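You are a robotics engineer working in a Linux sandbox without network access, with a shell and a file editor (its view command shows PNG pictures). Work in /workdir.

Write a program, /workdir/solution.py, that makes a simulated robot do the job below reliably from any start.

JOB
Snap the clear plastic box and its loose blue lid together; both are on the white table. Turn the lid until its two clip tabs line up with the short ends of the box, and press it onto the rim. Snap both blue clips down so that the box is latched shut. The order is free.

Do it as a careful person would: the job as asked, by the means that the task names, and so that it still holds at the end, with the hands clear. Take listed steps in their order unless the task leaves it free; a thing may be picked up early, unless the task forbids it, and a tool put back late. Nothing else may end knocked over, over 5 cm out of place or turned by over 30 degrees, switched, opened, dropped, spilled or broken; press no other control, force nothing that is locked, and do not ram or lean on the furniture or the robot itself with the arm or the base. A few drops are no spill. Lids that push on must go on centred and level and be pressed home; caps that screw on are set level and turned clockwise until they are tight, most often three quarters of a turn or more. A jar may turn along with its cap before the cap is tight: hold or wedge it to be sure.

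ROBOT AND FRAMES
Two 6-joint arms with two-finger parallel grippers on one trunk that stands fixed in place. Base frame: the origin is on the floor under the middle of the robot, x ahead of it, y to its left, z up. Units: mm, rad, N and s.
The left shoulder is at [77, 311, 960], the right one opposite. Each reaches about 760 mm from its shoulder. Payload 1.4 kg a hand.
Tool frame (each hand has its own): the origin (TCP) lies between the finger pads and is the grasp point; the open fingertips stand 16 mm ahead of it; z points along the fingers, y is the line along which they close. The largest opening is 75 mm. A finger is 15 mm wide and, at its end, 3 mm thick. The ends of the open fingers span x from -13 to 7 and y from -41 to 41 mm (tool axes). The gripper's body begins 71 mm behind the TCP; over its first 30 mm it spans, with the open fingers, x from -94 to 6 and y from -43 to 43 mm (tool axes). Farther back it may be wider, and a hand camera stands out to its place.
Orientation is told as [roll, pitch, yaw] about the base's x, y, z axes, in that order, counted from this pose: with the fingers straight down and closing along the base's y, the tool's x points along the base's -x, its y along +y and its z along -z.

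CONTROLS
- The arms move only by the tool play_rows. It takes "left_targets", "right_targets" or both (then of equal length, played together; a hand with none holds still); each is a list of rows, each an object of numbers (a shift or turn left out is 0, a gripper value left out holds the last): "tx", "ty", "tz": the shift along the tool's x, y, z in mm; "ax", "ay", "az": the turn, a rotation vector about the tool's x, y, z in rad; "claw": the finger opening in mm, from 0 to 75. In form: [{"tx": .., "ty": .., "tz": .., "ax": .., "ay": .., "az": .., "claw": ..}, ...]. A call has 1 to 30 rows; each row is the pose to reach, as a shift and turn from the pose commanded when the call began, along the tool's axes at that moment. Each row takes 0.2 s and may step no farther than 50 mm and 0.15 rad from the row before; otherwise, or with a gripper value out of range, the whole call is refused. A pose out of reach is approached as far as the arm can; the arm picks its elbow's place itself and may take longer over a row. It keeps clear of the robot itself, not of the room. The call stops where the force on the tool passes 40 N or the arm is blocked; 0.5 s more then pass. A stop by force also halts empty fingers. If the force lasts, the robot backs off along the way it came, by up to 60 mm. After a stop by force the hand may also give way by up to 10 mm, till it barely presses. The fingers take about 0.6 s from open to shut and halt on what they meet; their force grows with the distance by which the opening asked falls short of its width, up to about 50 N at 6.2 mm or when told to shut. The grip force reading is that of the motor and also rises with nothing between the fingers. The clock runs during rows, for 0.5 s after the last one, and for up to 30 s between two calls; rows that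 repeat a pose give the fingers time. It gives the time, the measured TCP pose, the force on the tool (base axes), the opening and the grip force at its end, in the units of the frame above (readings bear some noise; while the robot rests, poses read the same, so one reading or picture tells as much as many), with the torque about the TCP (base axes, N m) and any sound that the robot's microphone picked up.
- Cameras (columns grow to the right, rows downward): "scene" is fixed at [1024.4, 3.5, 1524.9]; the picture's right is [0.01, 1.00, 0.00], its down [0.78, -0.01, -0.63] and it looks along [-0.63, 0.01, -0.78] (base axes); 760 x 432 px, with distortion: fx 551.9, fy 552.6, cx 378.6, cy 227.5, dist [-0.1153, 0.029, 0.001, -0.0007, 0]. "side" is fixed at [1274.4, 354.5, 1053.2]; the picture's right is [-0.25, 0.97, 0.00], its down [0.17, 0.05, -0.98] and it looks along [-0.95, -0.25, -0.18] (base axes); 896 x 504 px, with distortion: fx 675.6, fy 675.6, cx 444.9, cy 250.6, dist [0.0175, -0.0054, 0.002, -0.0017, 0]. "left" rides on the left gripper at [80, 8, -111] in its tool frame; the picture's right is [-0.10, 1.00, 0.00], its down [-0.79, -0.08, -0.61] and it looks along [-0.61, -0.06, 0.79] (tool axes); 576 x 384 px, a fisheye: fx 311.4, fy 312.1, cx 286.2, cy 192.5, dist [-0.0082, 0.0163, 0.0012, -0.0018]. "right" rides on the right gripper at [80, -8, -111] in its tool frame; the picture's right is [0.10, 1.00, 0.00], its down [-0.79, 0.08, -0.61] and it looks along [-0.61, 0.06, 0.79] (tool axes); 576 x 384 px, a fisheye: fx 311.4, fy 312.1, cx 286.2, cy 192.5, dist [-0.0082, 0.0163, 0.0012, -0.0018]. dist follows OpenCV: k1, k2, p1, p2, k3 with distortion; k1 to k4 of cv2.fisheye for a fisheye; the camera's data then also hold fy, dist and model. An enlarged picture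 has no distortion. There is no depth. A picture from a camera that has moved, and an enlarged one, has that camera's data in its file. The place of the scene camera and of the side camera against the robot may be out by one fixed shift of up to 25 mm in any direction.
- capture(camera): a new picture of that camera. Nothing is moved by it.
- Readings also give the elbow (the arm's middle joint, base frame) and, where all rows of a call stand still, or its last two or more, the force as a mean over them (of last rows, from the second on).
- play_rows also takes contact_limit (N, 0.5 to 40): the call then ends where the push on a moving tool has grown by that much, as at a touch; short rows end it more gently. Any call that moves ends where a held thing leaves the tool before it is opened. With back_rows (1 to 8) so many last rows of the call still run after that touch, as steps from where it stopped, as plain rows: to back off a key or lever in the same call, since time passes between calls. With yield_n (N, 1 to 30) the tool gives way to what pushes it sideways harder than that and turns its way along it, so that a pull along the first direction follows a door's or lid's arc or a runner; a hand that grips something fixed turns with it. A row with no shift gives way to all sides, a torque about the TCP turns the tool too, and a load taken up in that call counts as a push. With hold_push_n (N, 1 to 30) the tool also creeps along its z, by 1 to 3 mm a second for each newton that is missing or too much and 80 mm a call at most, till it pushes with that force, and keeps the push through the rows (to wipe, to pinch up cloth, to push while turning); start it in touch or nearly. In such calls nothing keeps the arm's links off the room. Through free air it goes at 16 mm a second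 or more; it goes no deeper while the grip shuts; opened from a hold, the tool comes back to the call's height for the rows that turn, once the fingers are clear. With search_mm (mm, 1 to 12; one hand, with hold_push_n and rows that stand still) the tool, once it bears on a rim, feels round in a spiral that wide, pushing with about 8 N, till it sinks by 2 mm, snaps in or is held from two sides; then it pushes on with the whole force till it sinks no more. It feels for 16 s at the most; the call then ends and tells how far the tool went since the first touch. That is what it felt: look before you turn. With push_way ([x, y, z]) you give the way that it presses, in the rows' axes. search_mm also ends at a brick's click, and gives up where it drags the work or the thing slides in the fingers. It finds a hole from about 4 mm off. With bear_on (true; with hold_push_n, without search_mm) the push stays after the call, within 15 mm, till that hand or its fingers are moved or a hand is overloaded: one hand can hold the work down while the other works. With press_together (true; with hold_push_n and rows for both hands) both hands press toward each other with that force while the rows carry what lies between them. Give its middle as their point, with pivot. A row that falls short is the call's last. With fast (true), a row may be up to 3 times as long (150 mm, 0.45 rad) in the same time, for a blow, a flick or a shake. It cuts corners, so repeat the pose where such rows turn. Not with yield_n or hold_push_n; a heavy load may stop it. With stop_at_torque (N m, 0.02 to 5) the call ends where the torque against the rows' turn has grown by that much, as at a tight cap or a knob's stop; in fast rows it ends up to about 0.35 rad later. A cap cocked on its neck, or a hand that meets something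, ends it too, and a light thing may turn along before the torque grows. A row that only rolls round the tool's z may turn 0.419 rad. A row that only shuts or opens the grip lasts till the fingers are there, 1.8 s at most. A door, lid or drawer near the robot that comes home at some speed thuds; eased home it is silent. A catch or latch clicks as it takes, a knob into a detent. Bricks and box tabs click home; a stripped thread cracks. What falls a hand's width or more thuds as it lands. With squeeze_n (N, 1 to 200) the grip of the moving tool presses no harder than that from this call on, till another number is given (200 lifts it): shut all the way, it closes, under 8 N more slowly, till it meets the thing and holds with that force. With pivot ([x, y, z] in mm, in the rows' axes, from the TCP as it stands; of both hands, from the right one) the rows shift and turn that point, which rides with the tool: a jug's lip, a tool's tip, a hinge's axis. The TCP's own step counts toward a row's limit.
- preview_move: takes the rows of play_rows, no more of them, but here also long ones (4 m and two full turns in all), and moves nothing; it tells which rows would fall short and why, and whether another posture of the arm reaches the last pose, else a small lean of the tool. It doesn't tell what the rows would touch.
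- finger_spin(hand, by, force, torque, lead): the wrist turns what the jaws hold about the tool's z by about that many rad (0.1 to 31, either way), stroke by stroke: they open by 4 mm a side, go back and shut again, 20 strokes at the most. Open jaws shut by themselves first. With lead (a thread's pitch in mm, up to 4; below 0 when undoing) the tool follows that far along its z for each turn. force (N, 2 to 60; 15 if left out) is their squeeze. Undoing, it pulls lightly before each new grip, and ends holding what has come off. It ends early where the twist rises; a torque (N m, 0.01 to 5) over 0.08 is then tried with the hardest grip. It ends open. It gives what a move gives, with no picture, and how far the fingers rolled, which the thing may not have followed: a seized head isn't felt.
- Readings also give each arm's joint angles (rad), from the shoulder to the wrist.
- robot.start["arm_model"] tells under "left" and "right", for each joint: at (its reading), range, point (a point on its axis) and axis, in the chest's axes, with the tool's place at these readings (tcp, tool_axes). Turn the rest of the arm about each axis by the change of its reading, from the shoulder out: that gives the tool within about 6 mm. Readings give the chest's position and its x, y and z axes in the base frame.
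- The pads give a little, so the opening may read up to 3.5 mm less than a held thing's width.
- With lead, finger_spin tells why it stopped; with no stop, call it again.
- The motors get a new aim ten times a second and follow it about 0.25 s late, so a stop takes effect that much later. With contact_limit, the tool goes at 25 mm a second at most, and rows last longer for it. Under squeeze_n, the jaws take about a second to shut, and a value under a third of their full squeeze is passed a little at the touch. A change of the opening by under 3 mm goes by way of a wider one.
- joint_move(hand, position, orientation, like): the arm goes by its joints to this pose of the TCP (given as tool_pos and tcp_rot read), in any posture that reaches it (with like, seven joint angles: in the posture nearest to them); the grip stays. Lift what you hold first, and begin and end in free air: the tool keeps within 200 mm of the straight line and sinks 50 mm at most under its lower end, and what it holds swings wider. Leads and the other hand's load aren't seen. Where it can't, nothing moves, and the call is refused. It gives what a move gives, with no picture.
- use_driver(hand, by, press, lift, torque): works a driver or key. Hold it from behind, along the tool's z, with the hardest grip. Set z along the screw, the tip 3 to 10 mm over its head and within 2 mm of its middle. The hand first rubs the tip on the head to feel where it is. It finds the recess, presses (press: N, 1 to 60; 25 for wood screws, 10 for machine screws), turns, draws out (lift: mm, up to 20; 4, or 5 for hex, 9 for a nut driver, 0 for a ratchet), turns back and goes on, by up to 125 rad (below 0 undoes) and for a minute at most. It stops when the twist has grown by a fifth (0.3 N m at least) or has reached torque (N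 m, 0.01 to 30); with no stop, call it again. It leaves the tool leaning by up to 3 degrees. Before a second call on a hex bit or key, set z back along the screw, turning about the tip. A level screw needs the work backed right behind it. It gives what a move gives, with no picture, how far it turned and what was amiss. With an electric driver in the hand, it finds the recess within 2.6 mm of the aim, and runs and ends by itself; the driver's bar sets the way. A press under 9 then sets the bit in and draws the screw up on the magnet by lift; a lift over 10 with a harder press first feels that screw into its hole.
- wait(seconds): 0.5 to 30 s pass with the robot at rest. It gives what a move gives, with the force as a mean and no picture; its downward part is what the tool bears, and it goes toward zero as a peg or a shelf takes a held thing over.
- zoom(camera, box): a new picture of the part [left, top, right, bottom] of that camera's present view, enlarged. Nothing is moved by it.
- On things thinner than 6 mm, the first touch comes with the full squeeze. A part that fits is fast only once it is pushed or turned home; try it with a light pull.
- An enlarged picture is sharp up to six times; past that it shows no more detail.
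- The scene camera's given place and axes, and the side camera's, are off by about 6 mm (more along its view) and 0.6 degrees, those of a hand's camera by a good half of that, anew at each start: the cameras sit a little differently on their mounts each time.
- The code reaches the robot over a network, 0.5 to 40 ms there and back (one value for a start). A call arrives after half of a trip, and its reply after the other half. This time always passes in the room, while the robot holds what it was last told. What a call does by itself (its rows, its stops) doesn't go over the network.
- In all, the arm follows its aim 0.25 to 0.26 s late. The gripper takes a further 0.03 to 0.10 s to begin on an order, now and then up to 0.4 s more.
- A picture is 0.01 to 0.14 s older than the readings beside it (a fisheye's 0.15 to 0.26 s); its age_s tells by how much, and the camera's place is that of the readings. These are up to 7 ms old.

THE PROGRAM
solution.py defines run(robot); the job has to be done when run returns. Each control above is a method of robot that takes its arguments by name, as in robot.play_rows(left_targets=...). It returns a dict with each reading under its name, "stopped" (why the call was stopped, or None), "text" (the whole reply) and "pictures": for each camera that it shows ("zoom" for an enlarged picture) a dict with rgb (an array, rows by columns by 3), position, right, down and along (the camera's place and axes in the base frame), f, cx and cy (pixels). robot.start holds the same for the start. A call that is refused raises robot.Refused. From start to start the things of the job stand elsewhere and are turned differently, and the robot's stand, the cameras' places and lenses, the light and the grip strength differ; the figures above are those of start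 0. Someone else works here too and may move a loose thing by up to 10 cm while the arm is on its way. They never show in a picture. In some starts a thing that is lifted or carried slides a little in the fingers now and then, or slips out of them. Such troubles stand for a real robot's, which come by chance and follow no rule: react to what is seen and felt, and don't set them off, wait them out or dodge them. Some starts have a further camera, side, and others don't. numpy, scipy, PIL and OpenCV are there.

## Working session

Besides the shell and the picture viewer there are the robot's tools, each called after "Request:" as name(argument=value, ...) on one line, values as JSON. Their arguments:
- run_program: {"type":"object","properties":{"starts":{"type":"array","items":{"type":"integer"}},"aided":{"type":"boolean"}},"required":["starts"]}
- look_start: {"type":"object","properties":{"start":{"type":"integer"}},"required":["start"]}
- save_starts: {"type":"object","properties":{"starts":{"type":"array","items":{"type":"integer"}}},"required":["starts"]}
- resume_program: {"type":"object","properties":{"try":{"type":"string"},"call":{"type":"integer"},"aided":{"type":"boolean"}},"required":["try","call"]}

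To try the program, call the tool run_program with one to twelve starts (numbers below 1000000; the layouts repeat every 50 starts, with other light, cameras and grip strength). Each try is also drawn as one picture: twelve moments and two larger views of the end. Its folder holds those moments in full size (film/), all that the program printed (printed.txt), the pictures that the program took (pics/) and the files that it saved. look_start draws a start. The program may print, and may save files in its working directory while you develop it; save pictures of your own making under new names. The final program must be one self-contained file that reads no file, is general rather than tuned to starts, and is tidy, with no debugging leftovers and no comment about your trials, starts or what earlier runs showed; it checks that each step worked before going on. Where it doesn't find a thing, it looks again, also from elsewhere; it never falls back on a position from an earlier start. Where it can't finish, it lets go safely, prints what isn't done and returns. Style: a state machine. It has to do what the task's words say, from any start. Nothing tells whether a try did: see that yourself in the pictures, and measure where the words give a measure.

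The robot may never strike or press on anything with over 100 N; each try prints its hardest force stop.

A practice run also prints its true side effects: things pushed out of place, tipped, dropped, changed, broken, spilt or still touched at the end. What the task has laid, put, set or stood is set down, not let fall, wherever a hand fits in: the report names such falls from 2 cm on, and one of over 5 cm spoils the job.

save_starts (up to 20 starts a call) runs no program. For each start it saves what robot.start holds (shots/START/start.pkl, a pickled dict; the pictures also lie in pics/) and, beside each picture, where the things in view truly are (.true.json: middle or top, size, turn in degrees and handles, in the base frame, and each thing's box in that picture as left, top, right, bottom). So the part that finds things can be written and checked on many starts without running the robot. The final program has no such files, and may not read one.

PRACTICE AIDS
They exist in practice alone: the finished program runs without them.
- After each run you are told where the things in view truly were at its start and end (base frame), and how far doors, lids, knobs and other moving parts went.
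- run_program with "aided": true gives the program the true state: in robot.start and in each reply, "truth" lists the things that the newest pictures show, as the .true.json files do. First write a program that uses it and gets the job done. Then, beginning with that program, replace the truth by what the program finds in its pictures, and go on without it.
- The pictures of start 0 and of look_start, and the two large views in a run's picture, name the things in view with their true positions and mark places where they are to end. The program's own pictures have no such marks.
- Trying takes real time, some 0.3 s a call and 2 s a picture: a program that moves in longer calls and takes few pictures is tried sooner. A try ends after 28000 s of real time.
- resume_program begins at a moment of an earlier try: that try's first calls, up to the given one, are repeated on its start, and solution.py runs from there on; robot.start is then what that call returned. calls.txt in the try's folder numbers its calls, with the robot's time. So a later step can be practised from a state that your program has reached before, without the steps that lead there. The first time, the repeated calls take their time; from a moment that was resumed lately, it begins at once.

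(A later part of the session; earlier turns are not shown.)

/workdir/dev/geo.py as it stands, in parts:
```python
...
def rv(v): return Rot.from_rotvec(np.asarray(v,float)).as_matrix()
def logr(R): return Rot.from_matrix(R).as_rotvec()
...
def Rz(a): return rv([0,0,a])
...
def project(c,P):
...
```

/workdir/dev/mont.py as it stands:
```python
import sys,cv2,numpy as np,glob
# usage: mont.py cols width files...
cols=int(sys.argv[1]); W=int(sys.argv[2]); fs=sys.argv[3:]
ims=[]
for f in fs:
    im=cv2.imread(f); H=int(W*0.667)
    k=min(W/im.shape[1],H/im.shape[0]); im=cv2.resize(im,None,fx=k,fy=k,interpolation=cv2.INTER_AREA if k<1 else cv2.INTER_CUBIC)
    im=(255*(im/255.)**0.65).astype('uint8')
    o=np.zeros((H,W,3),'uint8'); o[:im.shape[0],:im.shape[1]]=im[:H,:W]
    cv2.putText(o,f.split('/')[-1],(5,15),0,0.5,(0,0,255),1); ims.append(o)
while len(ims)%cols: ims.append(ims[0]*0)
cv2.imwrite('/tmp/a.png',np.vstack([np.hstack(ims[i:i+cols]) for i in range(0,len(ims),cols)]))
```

View /tmp/a.png

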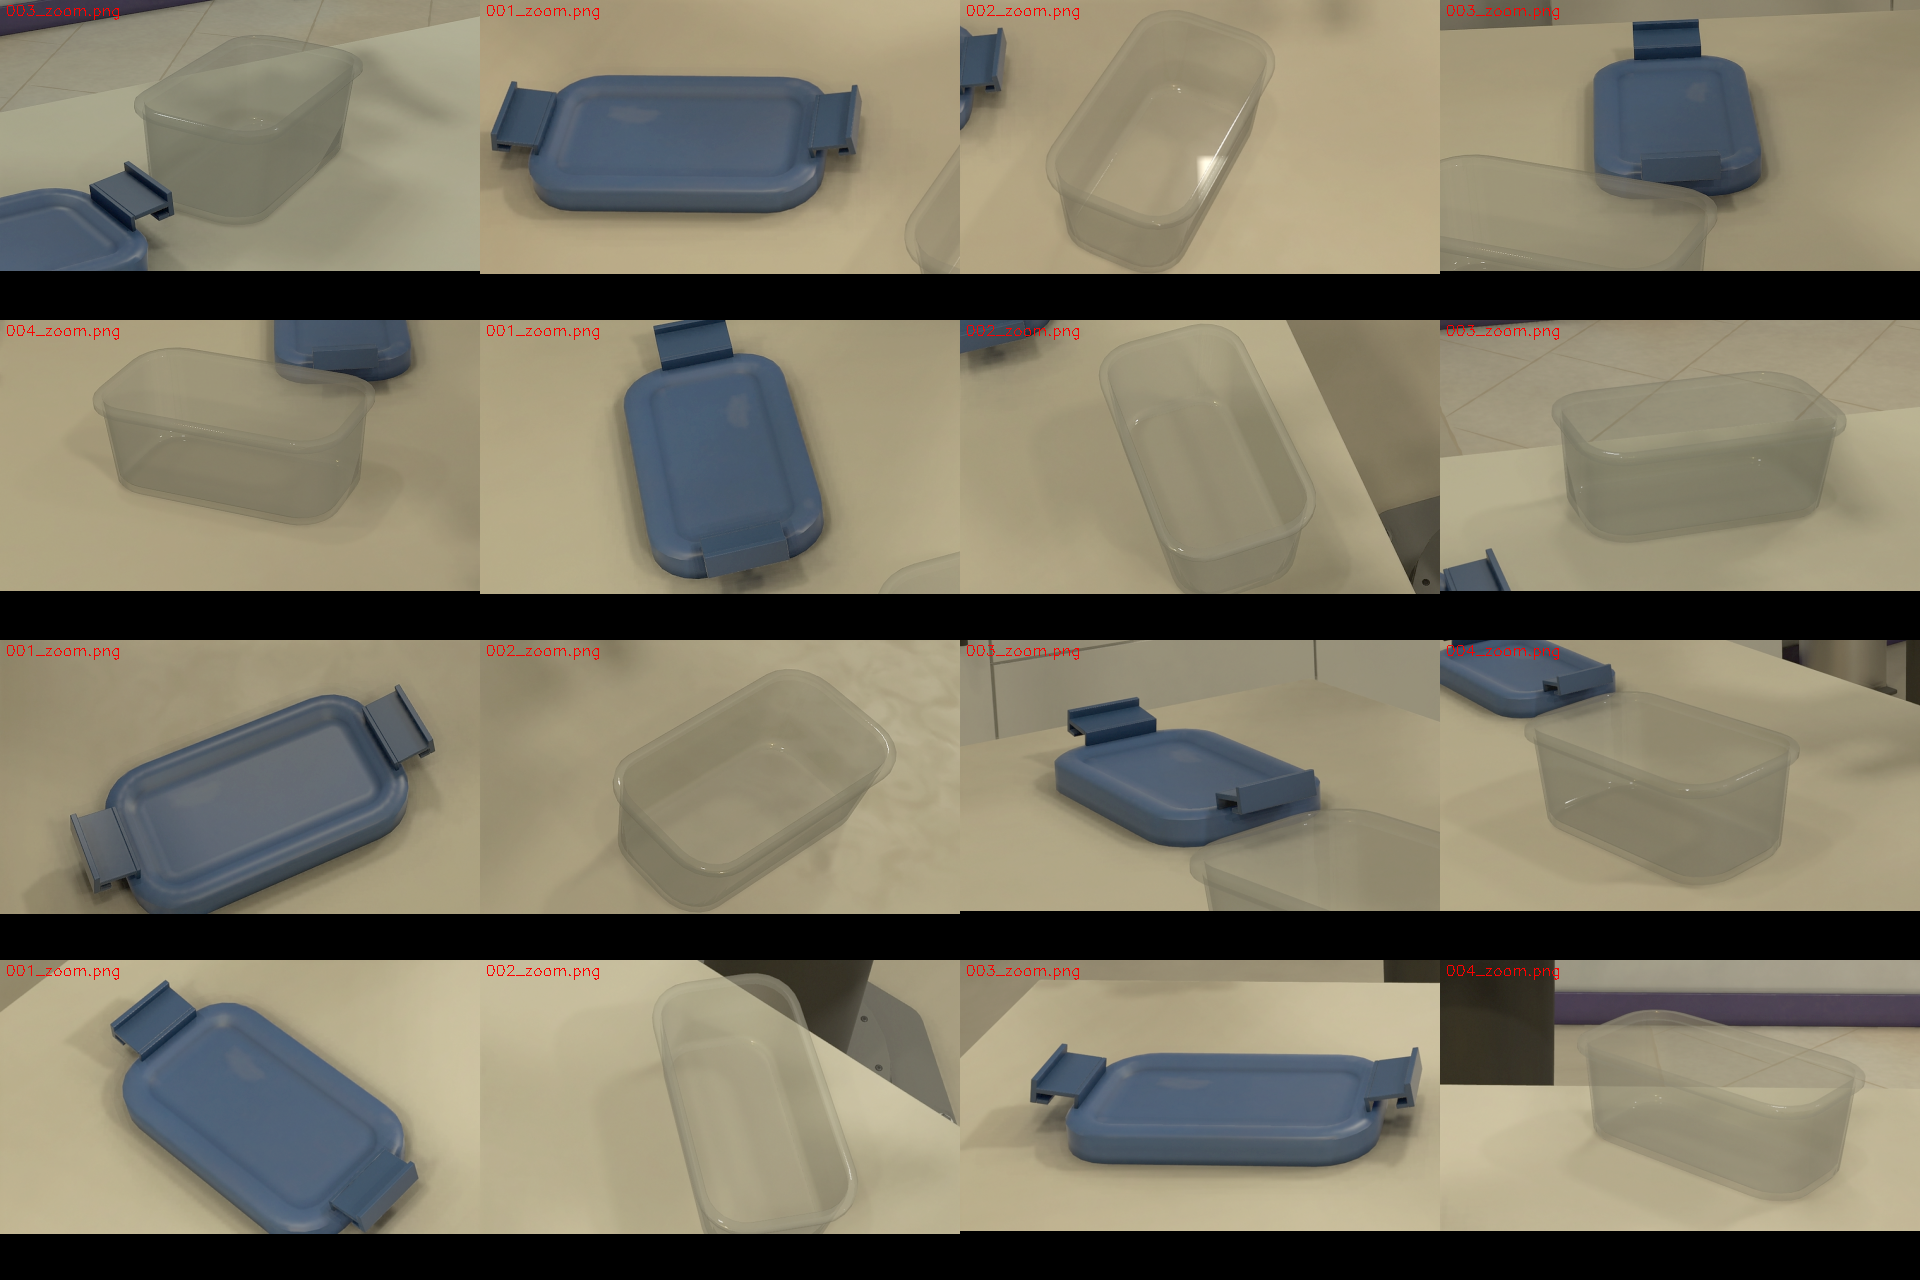

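```bash
cd /workdir; cat > dev/calib.py <<'EOF'
import sys; sys.path.insert(0,'/workdir/dev')
from geo import *
import pickle,glob
from scipy.optimize import least_squares
np.set_printoptions(precision=2,suppress=True,linewidth=160)
def ring(a,b,r,z,n=6):
    t=np.linspace(0,np.pi/2,n); out=[]
    for k,(sx,sy) in enumerate(((1,1),(-1,1),(-1,-1),(1,-1))):
        tt=t+k*np.pi/2
        out.append(np.c_[sx*(a-r)+r*np.cos(tt),sy*(b-r)+r*np.sin(tt),np.full(n,z)])
    return np.vstack(out)
LP=dict(a=85,b=49,r=26,i0=0.,z1=13,i1=0.,i2=1.5,z2=16,i3=4,z3=17,px=80,pz=18,hw=25,u0=0,u1=8.5,w0=1,w1=-1,pu=6.5,f0=0.5,f1=14,fw0=-25,fw1=-27.5,hk=-18,hu=2.5)
def lid_parts(P,ang=98.6):
    parts=[np.vstack([ring(P['a']-i,P['b']-i,P['r']-i,z) for i,z in((P['i0'],0),(0,P['z1']),(P['i2'],P['z2']),(P['i3'],P['z3']))])]
    c,s=np.cos(np.radians(ang)),np.sin(np.radians(ang))
    for sg in(1,-1):
        for us,ws in(((P['u0'],P['u1']),(P['w0'],P['w1'])),((P['pu'],P['u1']),(P['w0'],P['fw0'])),((P['f0'],P['f1']),(P['fw0'],P['fw1'])),((P['f0'],P['hu']),(P['hk'],P['fw0']))):
            parts.append(np.array([[sg*(P['px']+u*c-w*s),y,P['pz']+u*s+w*c] for u in us for w in ws for y in(-P['hw'],P['hw'])]))
    return parts
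BP=dict(a=81,b=45,r=22,z0=56.5,z1=59.5,i2=1.5,z2=61,wa=76,wb=40,wr=17,ba=70,bb=34,br=15,bz=3,ca=68,cb=32,cr=13)
def box_parts(P):
    return [np.vstack([ring(P['a'],P['b'],P['r'],P['z0']),ring(P['a'],P['b'],P['r'],P['z1']),ring(P['a']-P['i2'],P['b']-P['i2'],P['r']-P['i2'],P['z2'])]),
            np.vstack([ring(P['wa'],P['wb'],P['wr'],P['z0']),ring(P['ba'],P['bb'],P['br'],P['bz']),ring(P['ca'],P['cb'],P['cr'],0)])]
def samples(parts,R,t,c,step=4):
    off=np.cumsum([0]+[len(p) for p in parts]); V=np.vstack(parts); uv=project(c,V@R.T+t)
    hulls=[cv2.convexHull(uv[off[k]:off[k+1]].astype('float32'),returnPoints=False)[:,0]+off[k] for k in range(len(parts))]
    I,J,F,K=[],[],[],[]
    for k,h in enumerate(hulls):
        for i,j in zip(h,np.roll(h,-1)):
            n=int(np.linalg.norm(uv[i]-uv[j])/step+0.5)
            for m in range(n): I.append(i);J.append(j);F.append((m+.5)/n);K.append(k)
    I,J,F,K=map(np.array,(I,J,F,K))
    p=uv[I]*(1-F[:,None])+uv[J]*F[:,None]; d=uv[J]-uv[I]; d/=np.linalg.norm(d,axis=1)[:,None]; n=np.c_[d[:,1],-d[:,0]]
    ok=np.ones(len(I),bool)
    for k,h in enumerate(hulls):
        A=uv[h]; e=np.roll(A,-1,0)-A; e/=np.linalg.norm(e,axis=1)[:,None]+1e-9; nn=np.c_[e[:,1],-e[:,0]]
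        ins=((p+2.5*n)@nn.T-(A*nn).sum(1)).max(1)<0
        ok&=~ins|(K==k)
    H,W=c['rgb'].shape[:2]; ok&=(p[:,0]>5)&(p[:,0]<W-5)&(p[:,1]>5)&(p[:,1]<H-5)
    return I[ok],J[ok],F[ok],n[ok]
def pts(parts,R,t,c,I,J,F):
    V=np.vstack(parts); return project(c,(V[I]*(1-F[:,None])+V[J]*F[:,None])@R.T+t)
def search(c,p,n,L,lid):
    im=c['rgb'].astype('float32'); s=np.arange(-L-3,L+3.01,0.5); tg=np.c_[-n[:,1],n[:,0]]
    prof=0
    for o in(-2,-1,0,1,2):
        q=(p[:,None]+s[None,:,None]*n[:,None]+o*tg[:,None]).astype('float32')
        prof=prof+cv2.remap(im,q[...,0],q[...,1],cv2.INTER_LINEAR,borderMode=cv2.BORDER_REPLICATE)/5
    from scipy.ndimage import gaussian_filter1d as g1
    g=g1(prof,1.6,axis=1,order=1)*2
    if lid:
        bl=prof[...,2]-prof[...,0]
        sc=np.linalg.norm(g,axis=2)*(np.roll(bl,5,1)>10)*(np.roll(bl,-5,1)<0)*(g[...,0]>0)
        thr=4
    else: sc=g.mean(2); thr=0.8
    sc=sc[:,5:-5]; s=s[5:-5]
    k=np.clip((sc*np.exp(-.5*(s/L)**2)).argmax(1),1,len(s)-2); r=np.arange(len(p))
    a,b,d=sc[r,k-1],sc[r,k],sc[r,k+1]
    ok=(b>thr)&(b>=a)&(b>=d)
    o=s[k]+0.5*np.clip(0.5*(a-d)/(a-2*b+d-1e-9),-1,1)
    return p+o[:,None]*n,ok
def draw(c,p,ok=None):
    im=(255*(c['rgb'][:,:,::-1]/255.)**0.7).astype('uint8').copy()
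    for i,q in enumerate(p): im[int(round(q[1])),int(round(q[0]))]=(0,0,255) if ok is None or not ok[i] else (0,255,0)
    return im
if __name__=='__main__':
  views={'lid':[],'lidded box':[]}
  for d in sorted(glob.glob('/workdir/runs/008_*')):
    T,out=pickle.load(open(d+'/data.pkl','rb'))
    for cam,n,c in out:
        t=np.array(T[n]['centre'],float); t[2]=750
        views[n].append([c,Rz(np.radians(T[n]['yaw'])),t,cam,d,t.copy(),Rz(np.radians(T[n]['yaw']))])
  for n,P,fn,fixed in(('lid',LP,lid_parts,('a','px','z3','i1','w1','pu','hu')),('lidded box',BP,box_parts,('a','z2'))):
    lid=n=='lid'
    for v in views[n]:
        c,R,t=v[:3]
        I,J,F,nn=samples(fn(P),R,t,c); p=pts(fn(P),R,t,c,I,J,F)
        im=cv2.GaussianBlur(c['rgb'].astype('float32'),(0,0),2.0); f=im[...,0]-im[...,2] if lid else im.mean(2)
        gy,gx=np.gradient(f); m=np.hypot(gx,gy); k=1/(m+(2 if lid else .5)); gx*=k; gy*=k
        best=(-1e9,)
        for dx in range(-110,111,3):
            for dy in range(-110,111,3):
                q=np.round(p+[dx,dy]).astype(int); x=np.clip(q[:,0],0,f.shape[1]-1); y=np.clip(q[:,1],0,f.shape[0]-1)
                sc=(gx[y,x]*nn[:,0]+gy[y,x]*nn[:,1]).mean()
                if sc>best[0]: best=(sc,dx,dy)
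        D=(t-c['position'])@c['along']/c['f']; v[2]=t+D*(best[1]*c['right']+best[2]*c['down'])
    keys=[k for k in P if k not in fixed]; P0=dict(P)
    for L in(10,8,6,4,3,3,2,2):
        obs=[]
        for c,R,t,*_ in views[n]:
            I,J,F,nn=samples(fn(P),R,t,c); q,ok=search(c,pts(fn(P),R,t,c,I,J,F),nn,L,lid); obs.append((I[ok],J[ok],F[ok],nn[ok],q[ok]))
        def res(x):
            Q=dict(P); Q.update({k:P[k]+x[i] for i,k in enumerate(keys)}); parts=fn(Q); r=[[0.3*(Q[k]-P0[k]) for k in keys]]
            for m,(v,(I,J,F,nn,q)) in enumerate(zip(views[n],obs)):
                d=x[len(keys)+6*m:][:6]; R=rv(d[:3]/100)@v[1]
                r.append(((pts(parts,R,v[2]+d[3:],v[0],I,J,F)-q)*nn).sum(1)); r.append(logr(R@v[6].T)*50)
            return np.concatenate(r)
        o=least_squares(res,np.zeros(len(keys)+6*len(obs)),loss='cauchy',f_scale=L/4,max_nfev=8,diff_step=None)
        x=o.x; P.update({k:P[k]+x[i] for i,k in enumerate(keys)})
        for m,v in enumerate(views[n]):
            d=x[len(keys)+6*m:][:6]; v[1]=rv(d[:3]/100)@v[1]; v[2]=v[2]+d[3:]
        print(n,L,np.median(np.abs(o.fun)),np.sqrt(np.mean(o.fun**2)))
    print({k:round(float(v),2) for k,v in P.items()})
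    for m,v in enumerate(views[n]):
        c,R,t=v[:3]; print(v[4][-8:],v[3],t-v[5],np.degrees(logr(R@v[6].T)),len(obs[m][0]))
        I,J,F,nn=samples(fn(P),R,t,c); p=pts(fn(P),R,t,c,I,J,F); q,ok=search(c,p,nn,2,lid)
        cv2.imwrite(f'/tmp/c_{n[-3:]}{m}.png',draw(c,p,ok&(np.linalg.norm(p-q,axis=1)<0.6)))
EOF
time python3 dev/calib.py; python3 dev/mont.py 2 896 /tmp/c_lid{1,6}.png /tmp/c_box{1,4}.png
```

```text
lid 10 0.3512586986841628 1.6870085016580745
lid 8 0.21625586688421453 1.0283800797395455
lid 6 0.20686827811217906 0.6774871070958477
lid 4 0.1644757254656562 0.5802665676359245
lid 3 0.1539869863952169 0.4942218285912298
lid 3 0.1475936119273326 0.45735483347484746
lid 2 0.12516811743478773 0.38249240650697447
lid 2 0.12288360601806664 0.3856106966582616
{'a': 85.0, 'b': 48.89, 'r': 29.36, 'i0': 0.09, 'z1': 14.98, 'i1': 0.0, 'i2': 1.5, 'z2': 16.61, 'i3': 4.0, 'z3': 17.0, 'px': 80.0, 'pz': 17.44, 'hw': 21.98, 'u0': -0.01, 'u1': 8.47, 'w0': 0.72, 'w1': -1.0, 'pu': 6.5, 'f0': 0.04, 'f1': 13.67, 'fw0': -22.41, 'fw1': -25.49, 'hk': -16.06, 'hu': 2.5}
8_start0 scene [-20.43  -8.23   7.17] [0.01 0.27 0.13] 302
8_start0 side [-17.96  -4.2   -3.57] [0.39 0.15 0.32] 359
8_start1 scene [-15.05  13.58 -12.53] [ 0.49 -0.25  0.08] 299
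_start10 scene [  8.03 -23.15   4.47] [-0.37 -0.25  0.09] 287
_start10 side [  2.86 -32.05  -5.4 ] [ 0.06  0.47 -0.01] 206
8_start3 scene [ 3.11 11.6  10.76] [-0.28 -0.15  0.17] 292
8_start4 scene [19.09  2.73 -0.77] [-0.44  0.08  0.52] 170
8_start4 side [  4.13 -11.19  -5.62] [-0.08 -0.14 -0.47] 191
8_start6 scene [ 3.26 18.24 -0.84] [-0.61  0.21  0.26] 275
8_start6 side [ 2.01 18.38 -4.28] [0.06 0.08 0.46] 364
lidded box 10 0.5086059682614967 2.292272502840069
lidded box 8 0.3340857087512591 1.5750518164305942
lidded box 6 0.28622328376596357 1.2948131340974338
lidded box 4 0.20148026903672767 0.9792840746987503
lidded box 3 0.1468126115321543 0.7383842954313442
lidded box 3 0.13527301826749744 0.6146592753982323
lidded box 2 0.0996604974592501 0.45418454883460124
lidded box 2 0.10224404086916788 0.434627179782707
{'a': 81.0, 'b': 44.88, 'r': 25.54, 'z0': 54.69, 'z1': 58.79, 'i2': 2.27, 'z2': 61.0, 'wa': 76.27, 'wb': 40.88, 'wr': 21.37, 'ba': 72.21, 'bb': 36.43, 'br': 21.95, 'bz': 3.05, 'ca': 70.02, 'cb': 33.87, 'cr': 20.95}
8_start0 scene [-16.6   -8.68  15.81] [ 0.16  0.32 -0.15] 217
8_start0 side [-11.13  -1.1    1.54] [ 0.47 -0.25 -0.08] 234
8_start1 scene [-12.53  15.1   -4.97] [ 0.36 -0.19 -0.18] 306
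8_start1 side [-2.48  9.16  3.93] [-0.35 -0.49  0.32] 269
_start10 scene [ -7.77 -21.19 -19.55] [-0.13  0.22  0.18] 211
_start10 side [  2.82 -25.52  -1.87] [0.38 0.45 0.19] 298
8_start3 scene [ -1.75  -4.91 -17.96] [-0.82  0.18  0.62] 259
8_start3 side [11.7   3.97  4.57] [-0.05 -0.58  0.74] 354
8_start4 scene [ 12.33  15.52 -18.52] [ 0.12 -0.42 -0.28] 246
8_start4 side [ -5.11 -30.09 -12.75] [-3.22  0.61  4.91] 179
8_start6 scene [ -6.24  17.61 -22.43] [-0.12  1.91 -0.18] 247
8_start6 side [ 7.66 18.58  0.23] [-0.15 -0.56 -0.18] 267
real	1m30.504s
user	1m40.815s
sys	0m0.465s
```

View /tmp/a.png

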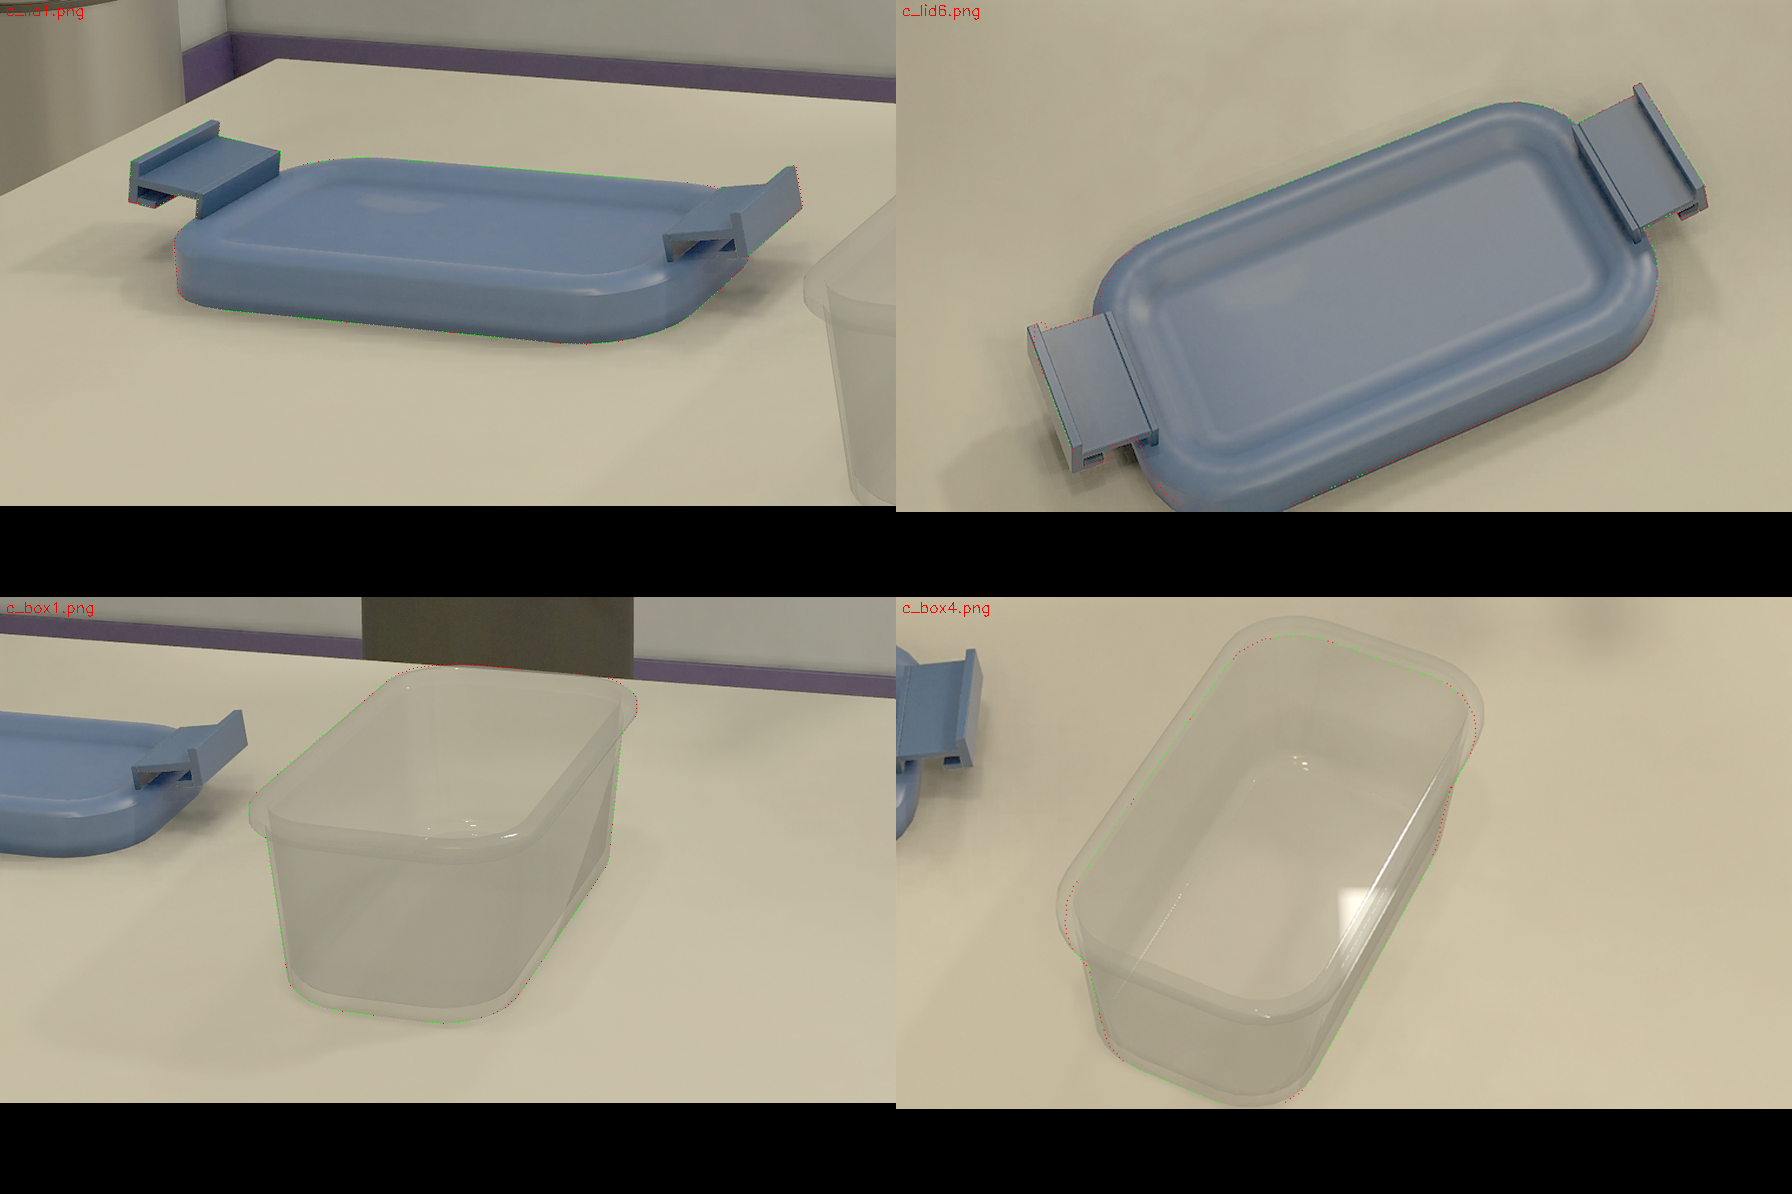

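```bash
cd /workdir; python3 - <<'EOF'
import cv2,numpy as np
fs=['runs/008_start10/pics/002_zoom.png','runs/008_start4/pics/002_zoom.png','runs/007_start3/pics/002_left.png','runs/007_start3/pics/005_left.png']
o=[]
for f in fs:
    im=cv2.imread(f).astype('float32')
    if 'left' in f: im=cv2.resize(im[0:230,200:576] if '002' in f else im[0:300,200:576],(760,434),interpolation=cv2.INTER_CUBIC)
    im=cv2.resize(im,(760,434))
    m=np.median(im[100:350,250:500].reshape(-1,3),0)
    o.append(np.clip((im/m-1)*450+128,0,255).astype('uint8'))
    print(f,m)
cv2.imwrite('/tmp/a.png',np.vstack([np.hstack(o[:2]),np.hstack(o[2:])]))
im=cv2.imread('runs/008_start4/pics/001_zoom.png')
print(im[300,140:200:6,::-1].tolist()); print(im[380:434:5,400,::-1].tolist())
EOF
```

```text
runs/008_start10/pics/002_zoom.png [ 83. 115. 129.]
runs/008_start4/pics/002_zoom.png [ 72.  98. 107.]
runs/007_start3/pics/002_left.png [ 82.78668  111.34517  118.634125]
runs/007_start3/pics/005_left.png [62.427826 84.76745  90.0136  ]
[[63, 67, 68], [61, 64, 66], [61, 66, 70], [61, 66, 70], [59, 65, 69], [57, 63, 68], [55, 60, 66], [54, 60, 66], [60, 66, 72], [50, 56, 62]]
[[31, 38, 45], [29, 37, 43], [28, 35, 42], [26, 33, 36], [18, 22, 24], [57, 52, 36], [66, 59, 40], [70, 61, 42], [83, 73, 51], [96, 86, 60], [101, 91, 64]]
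```

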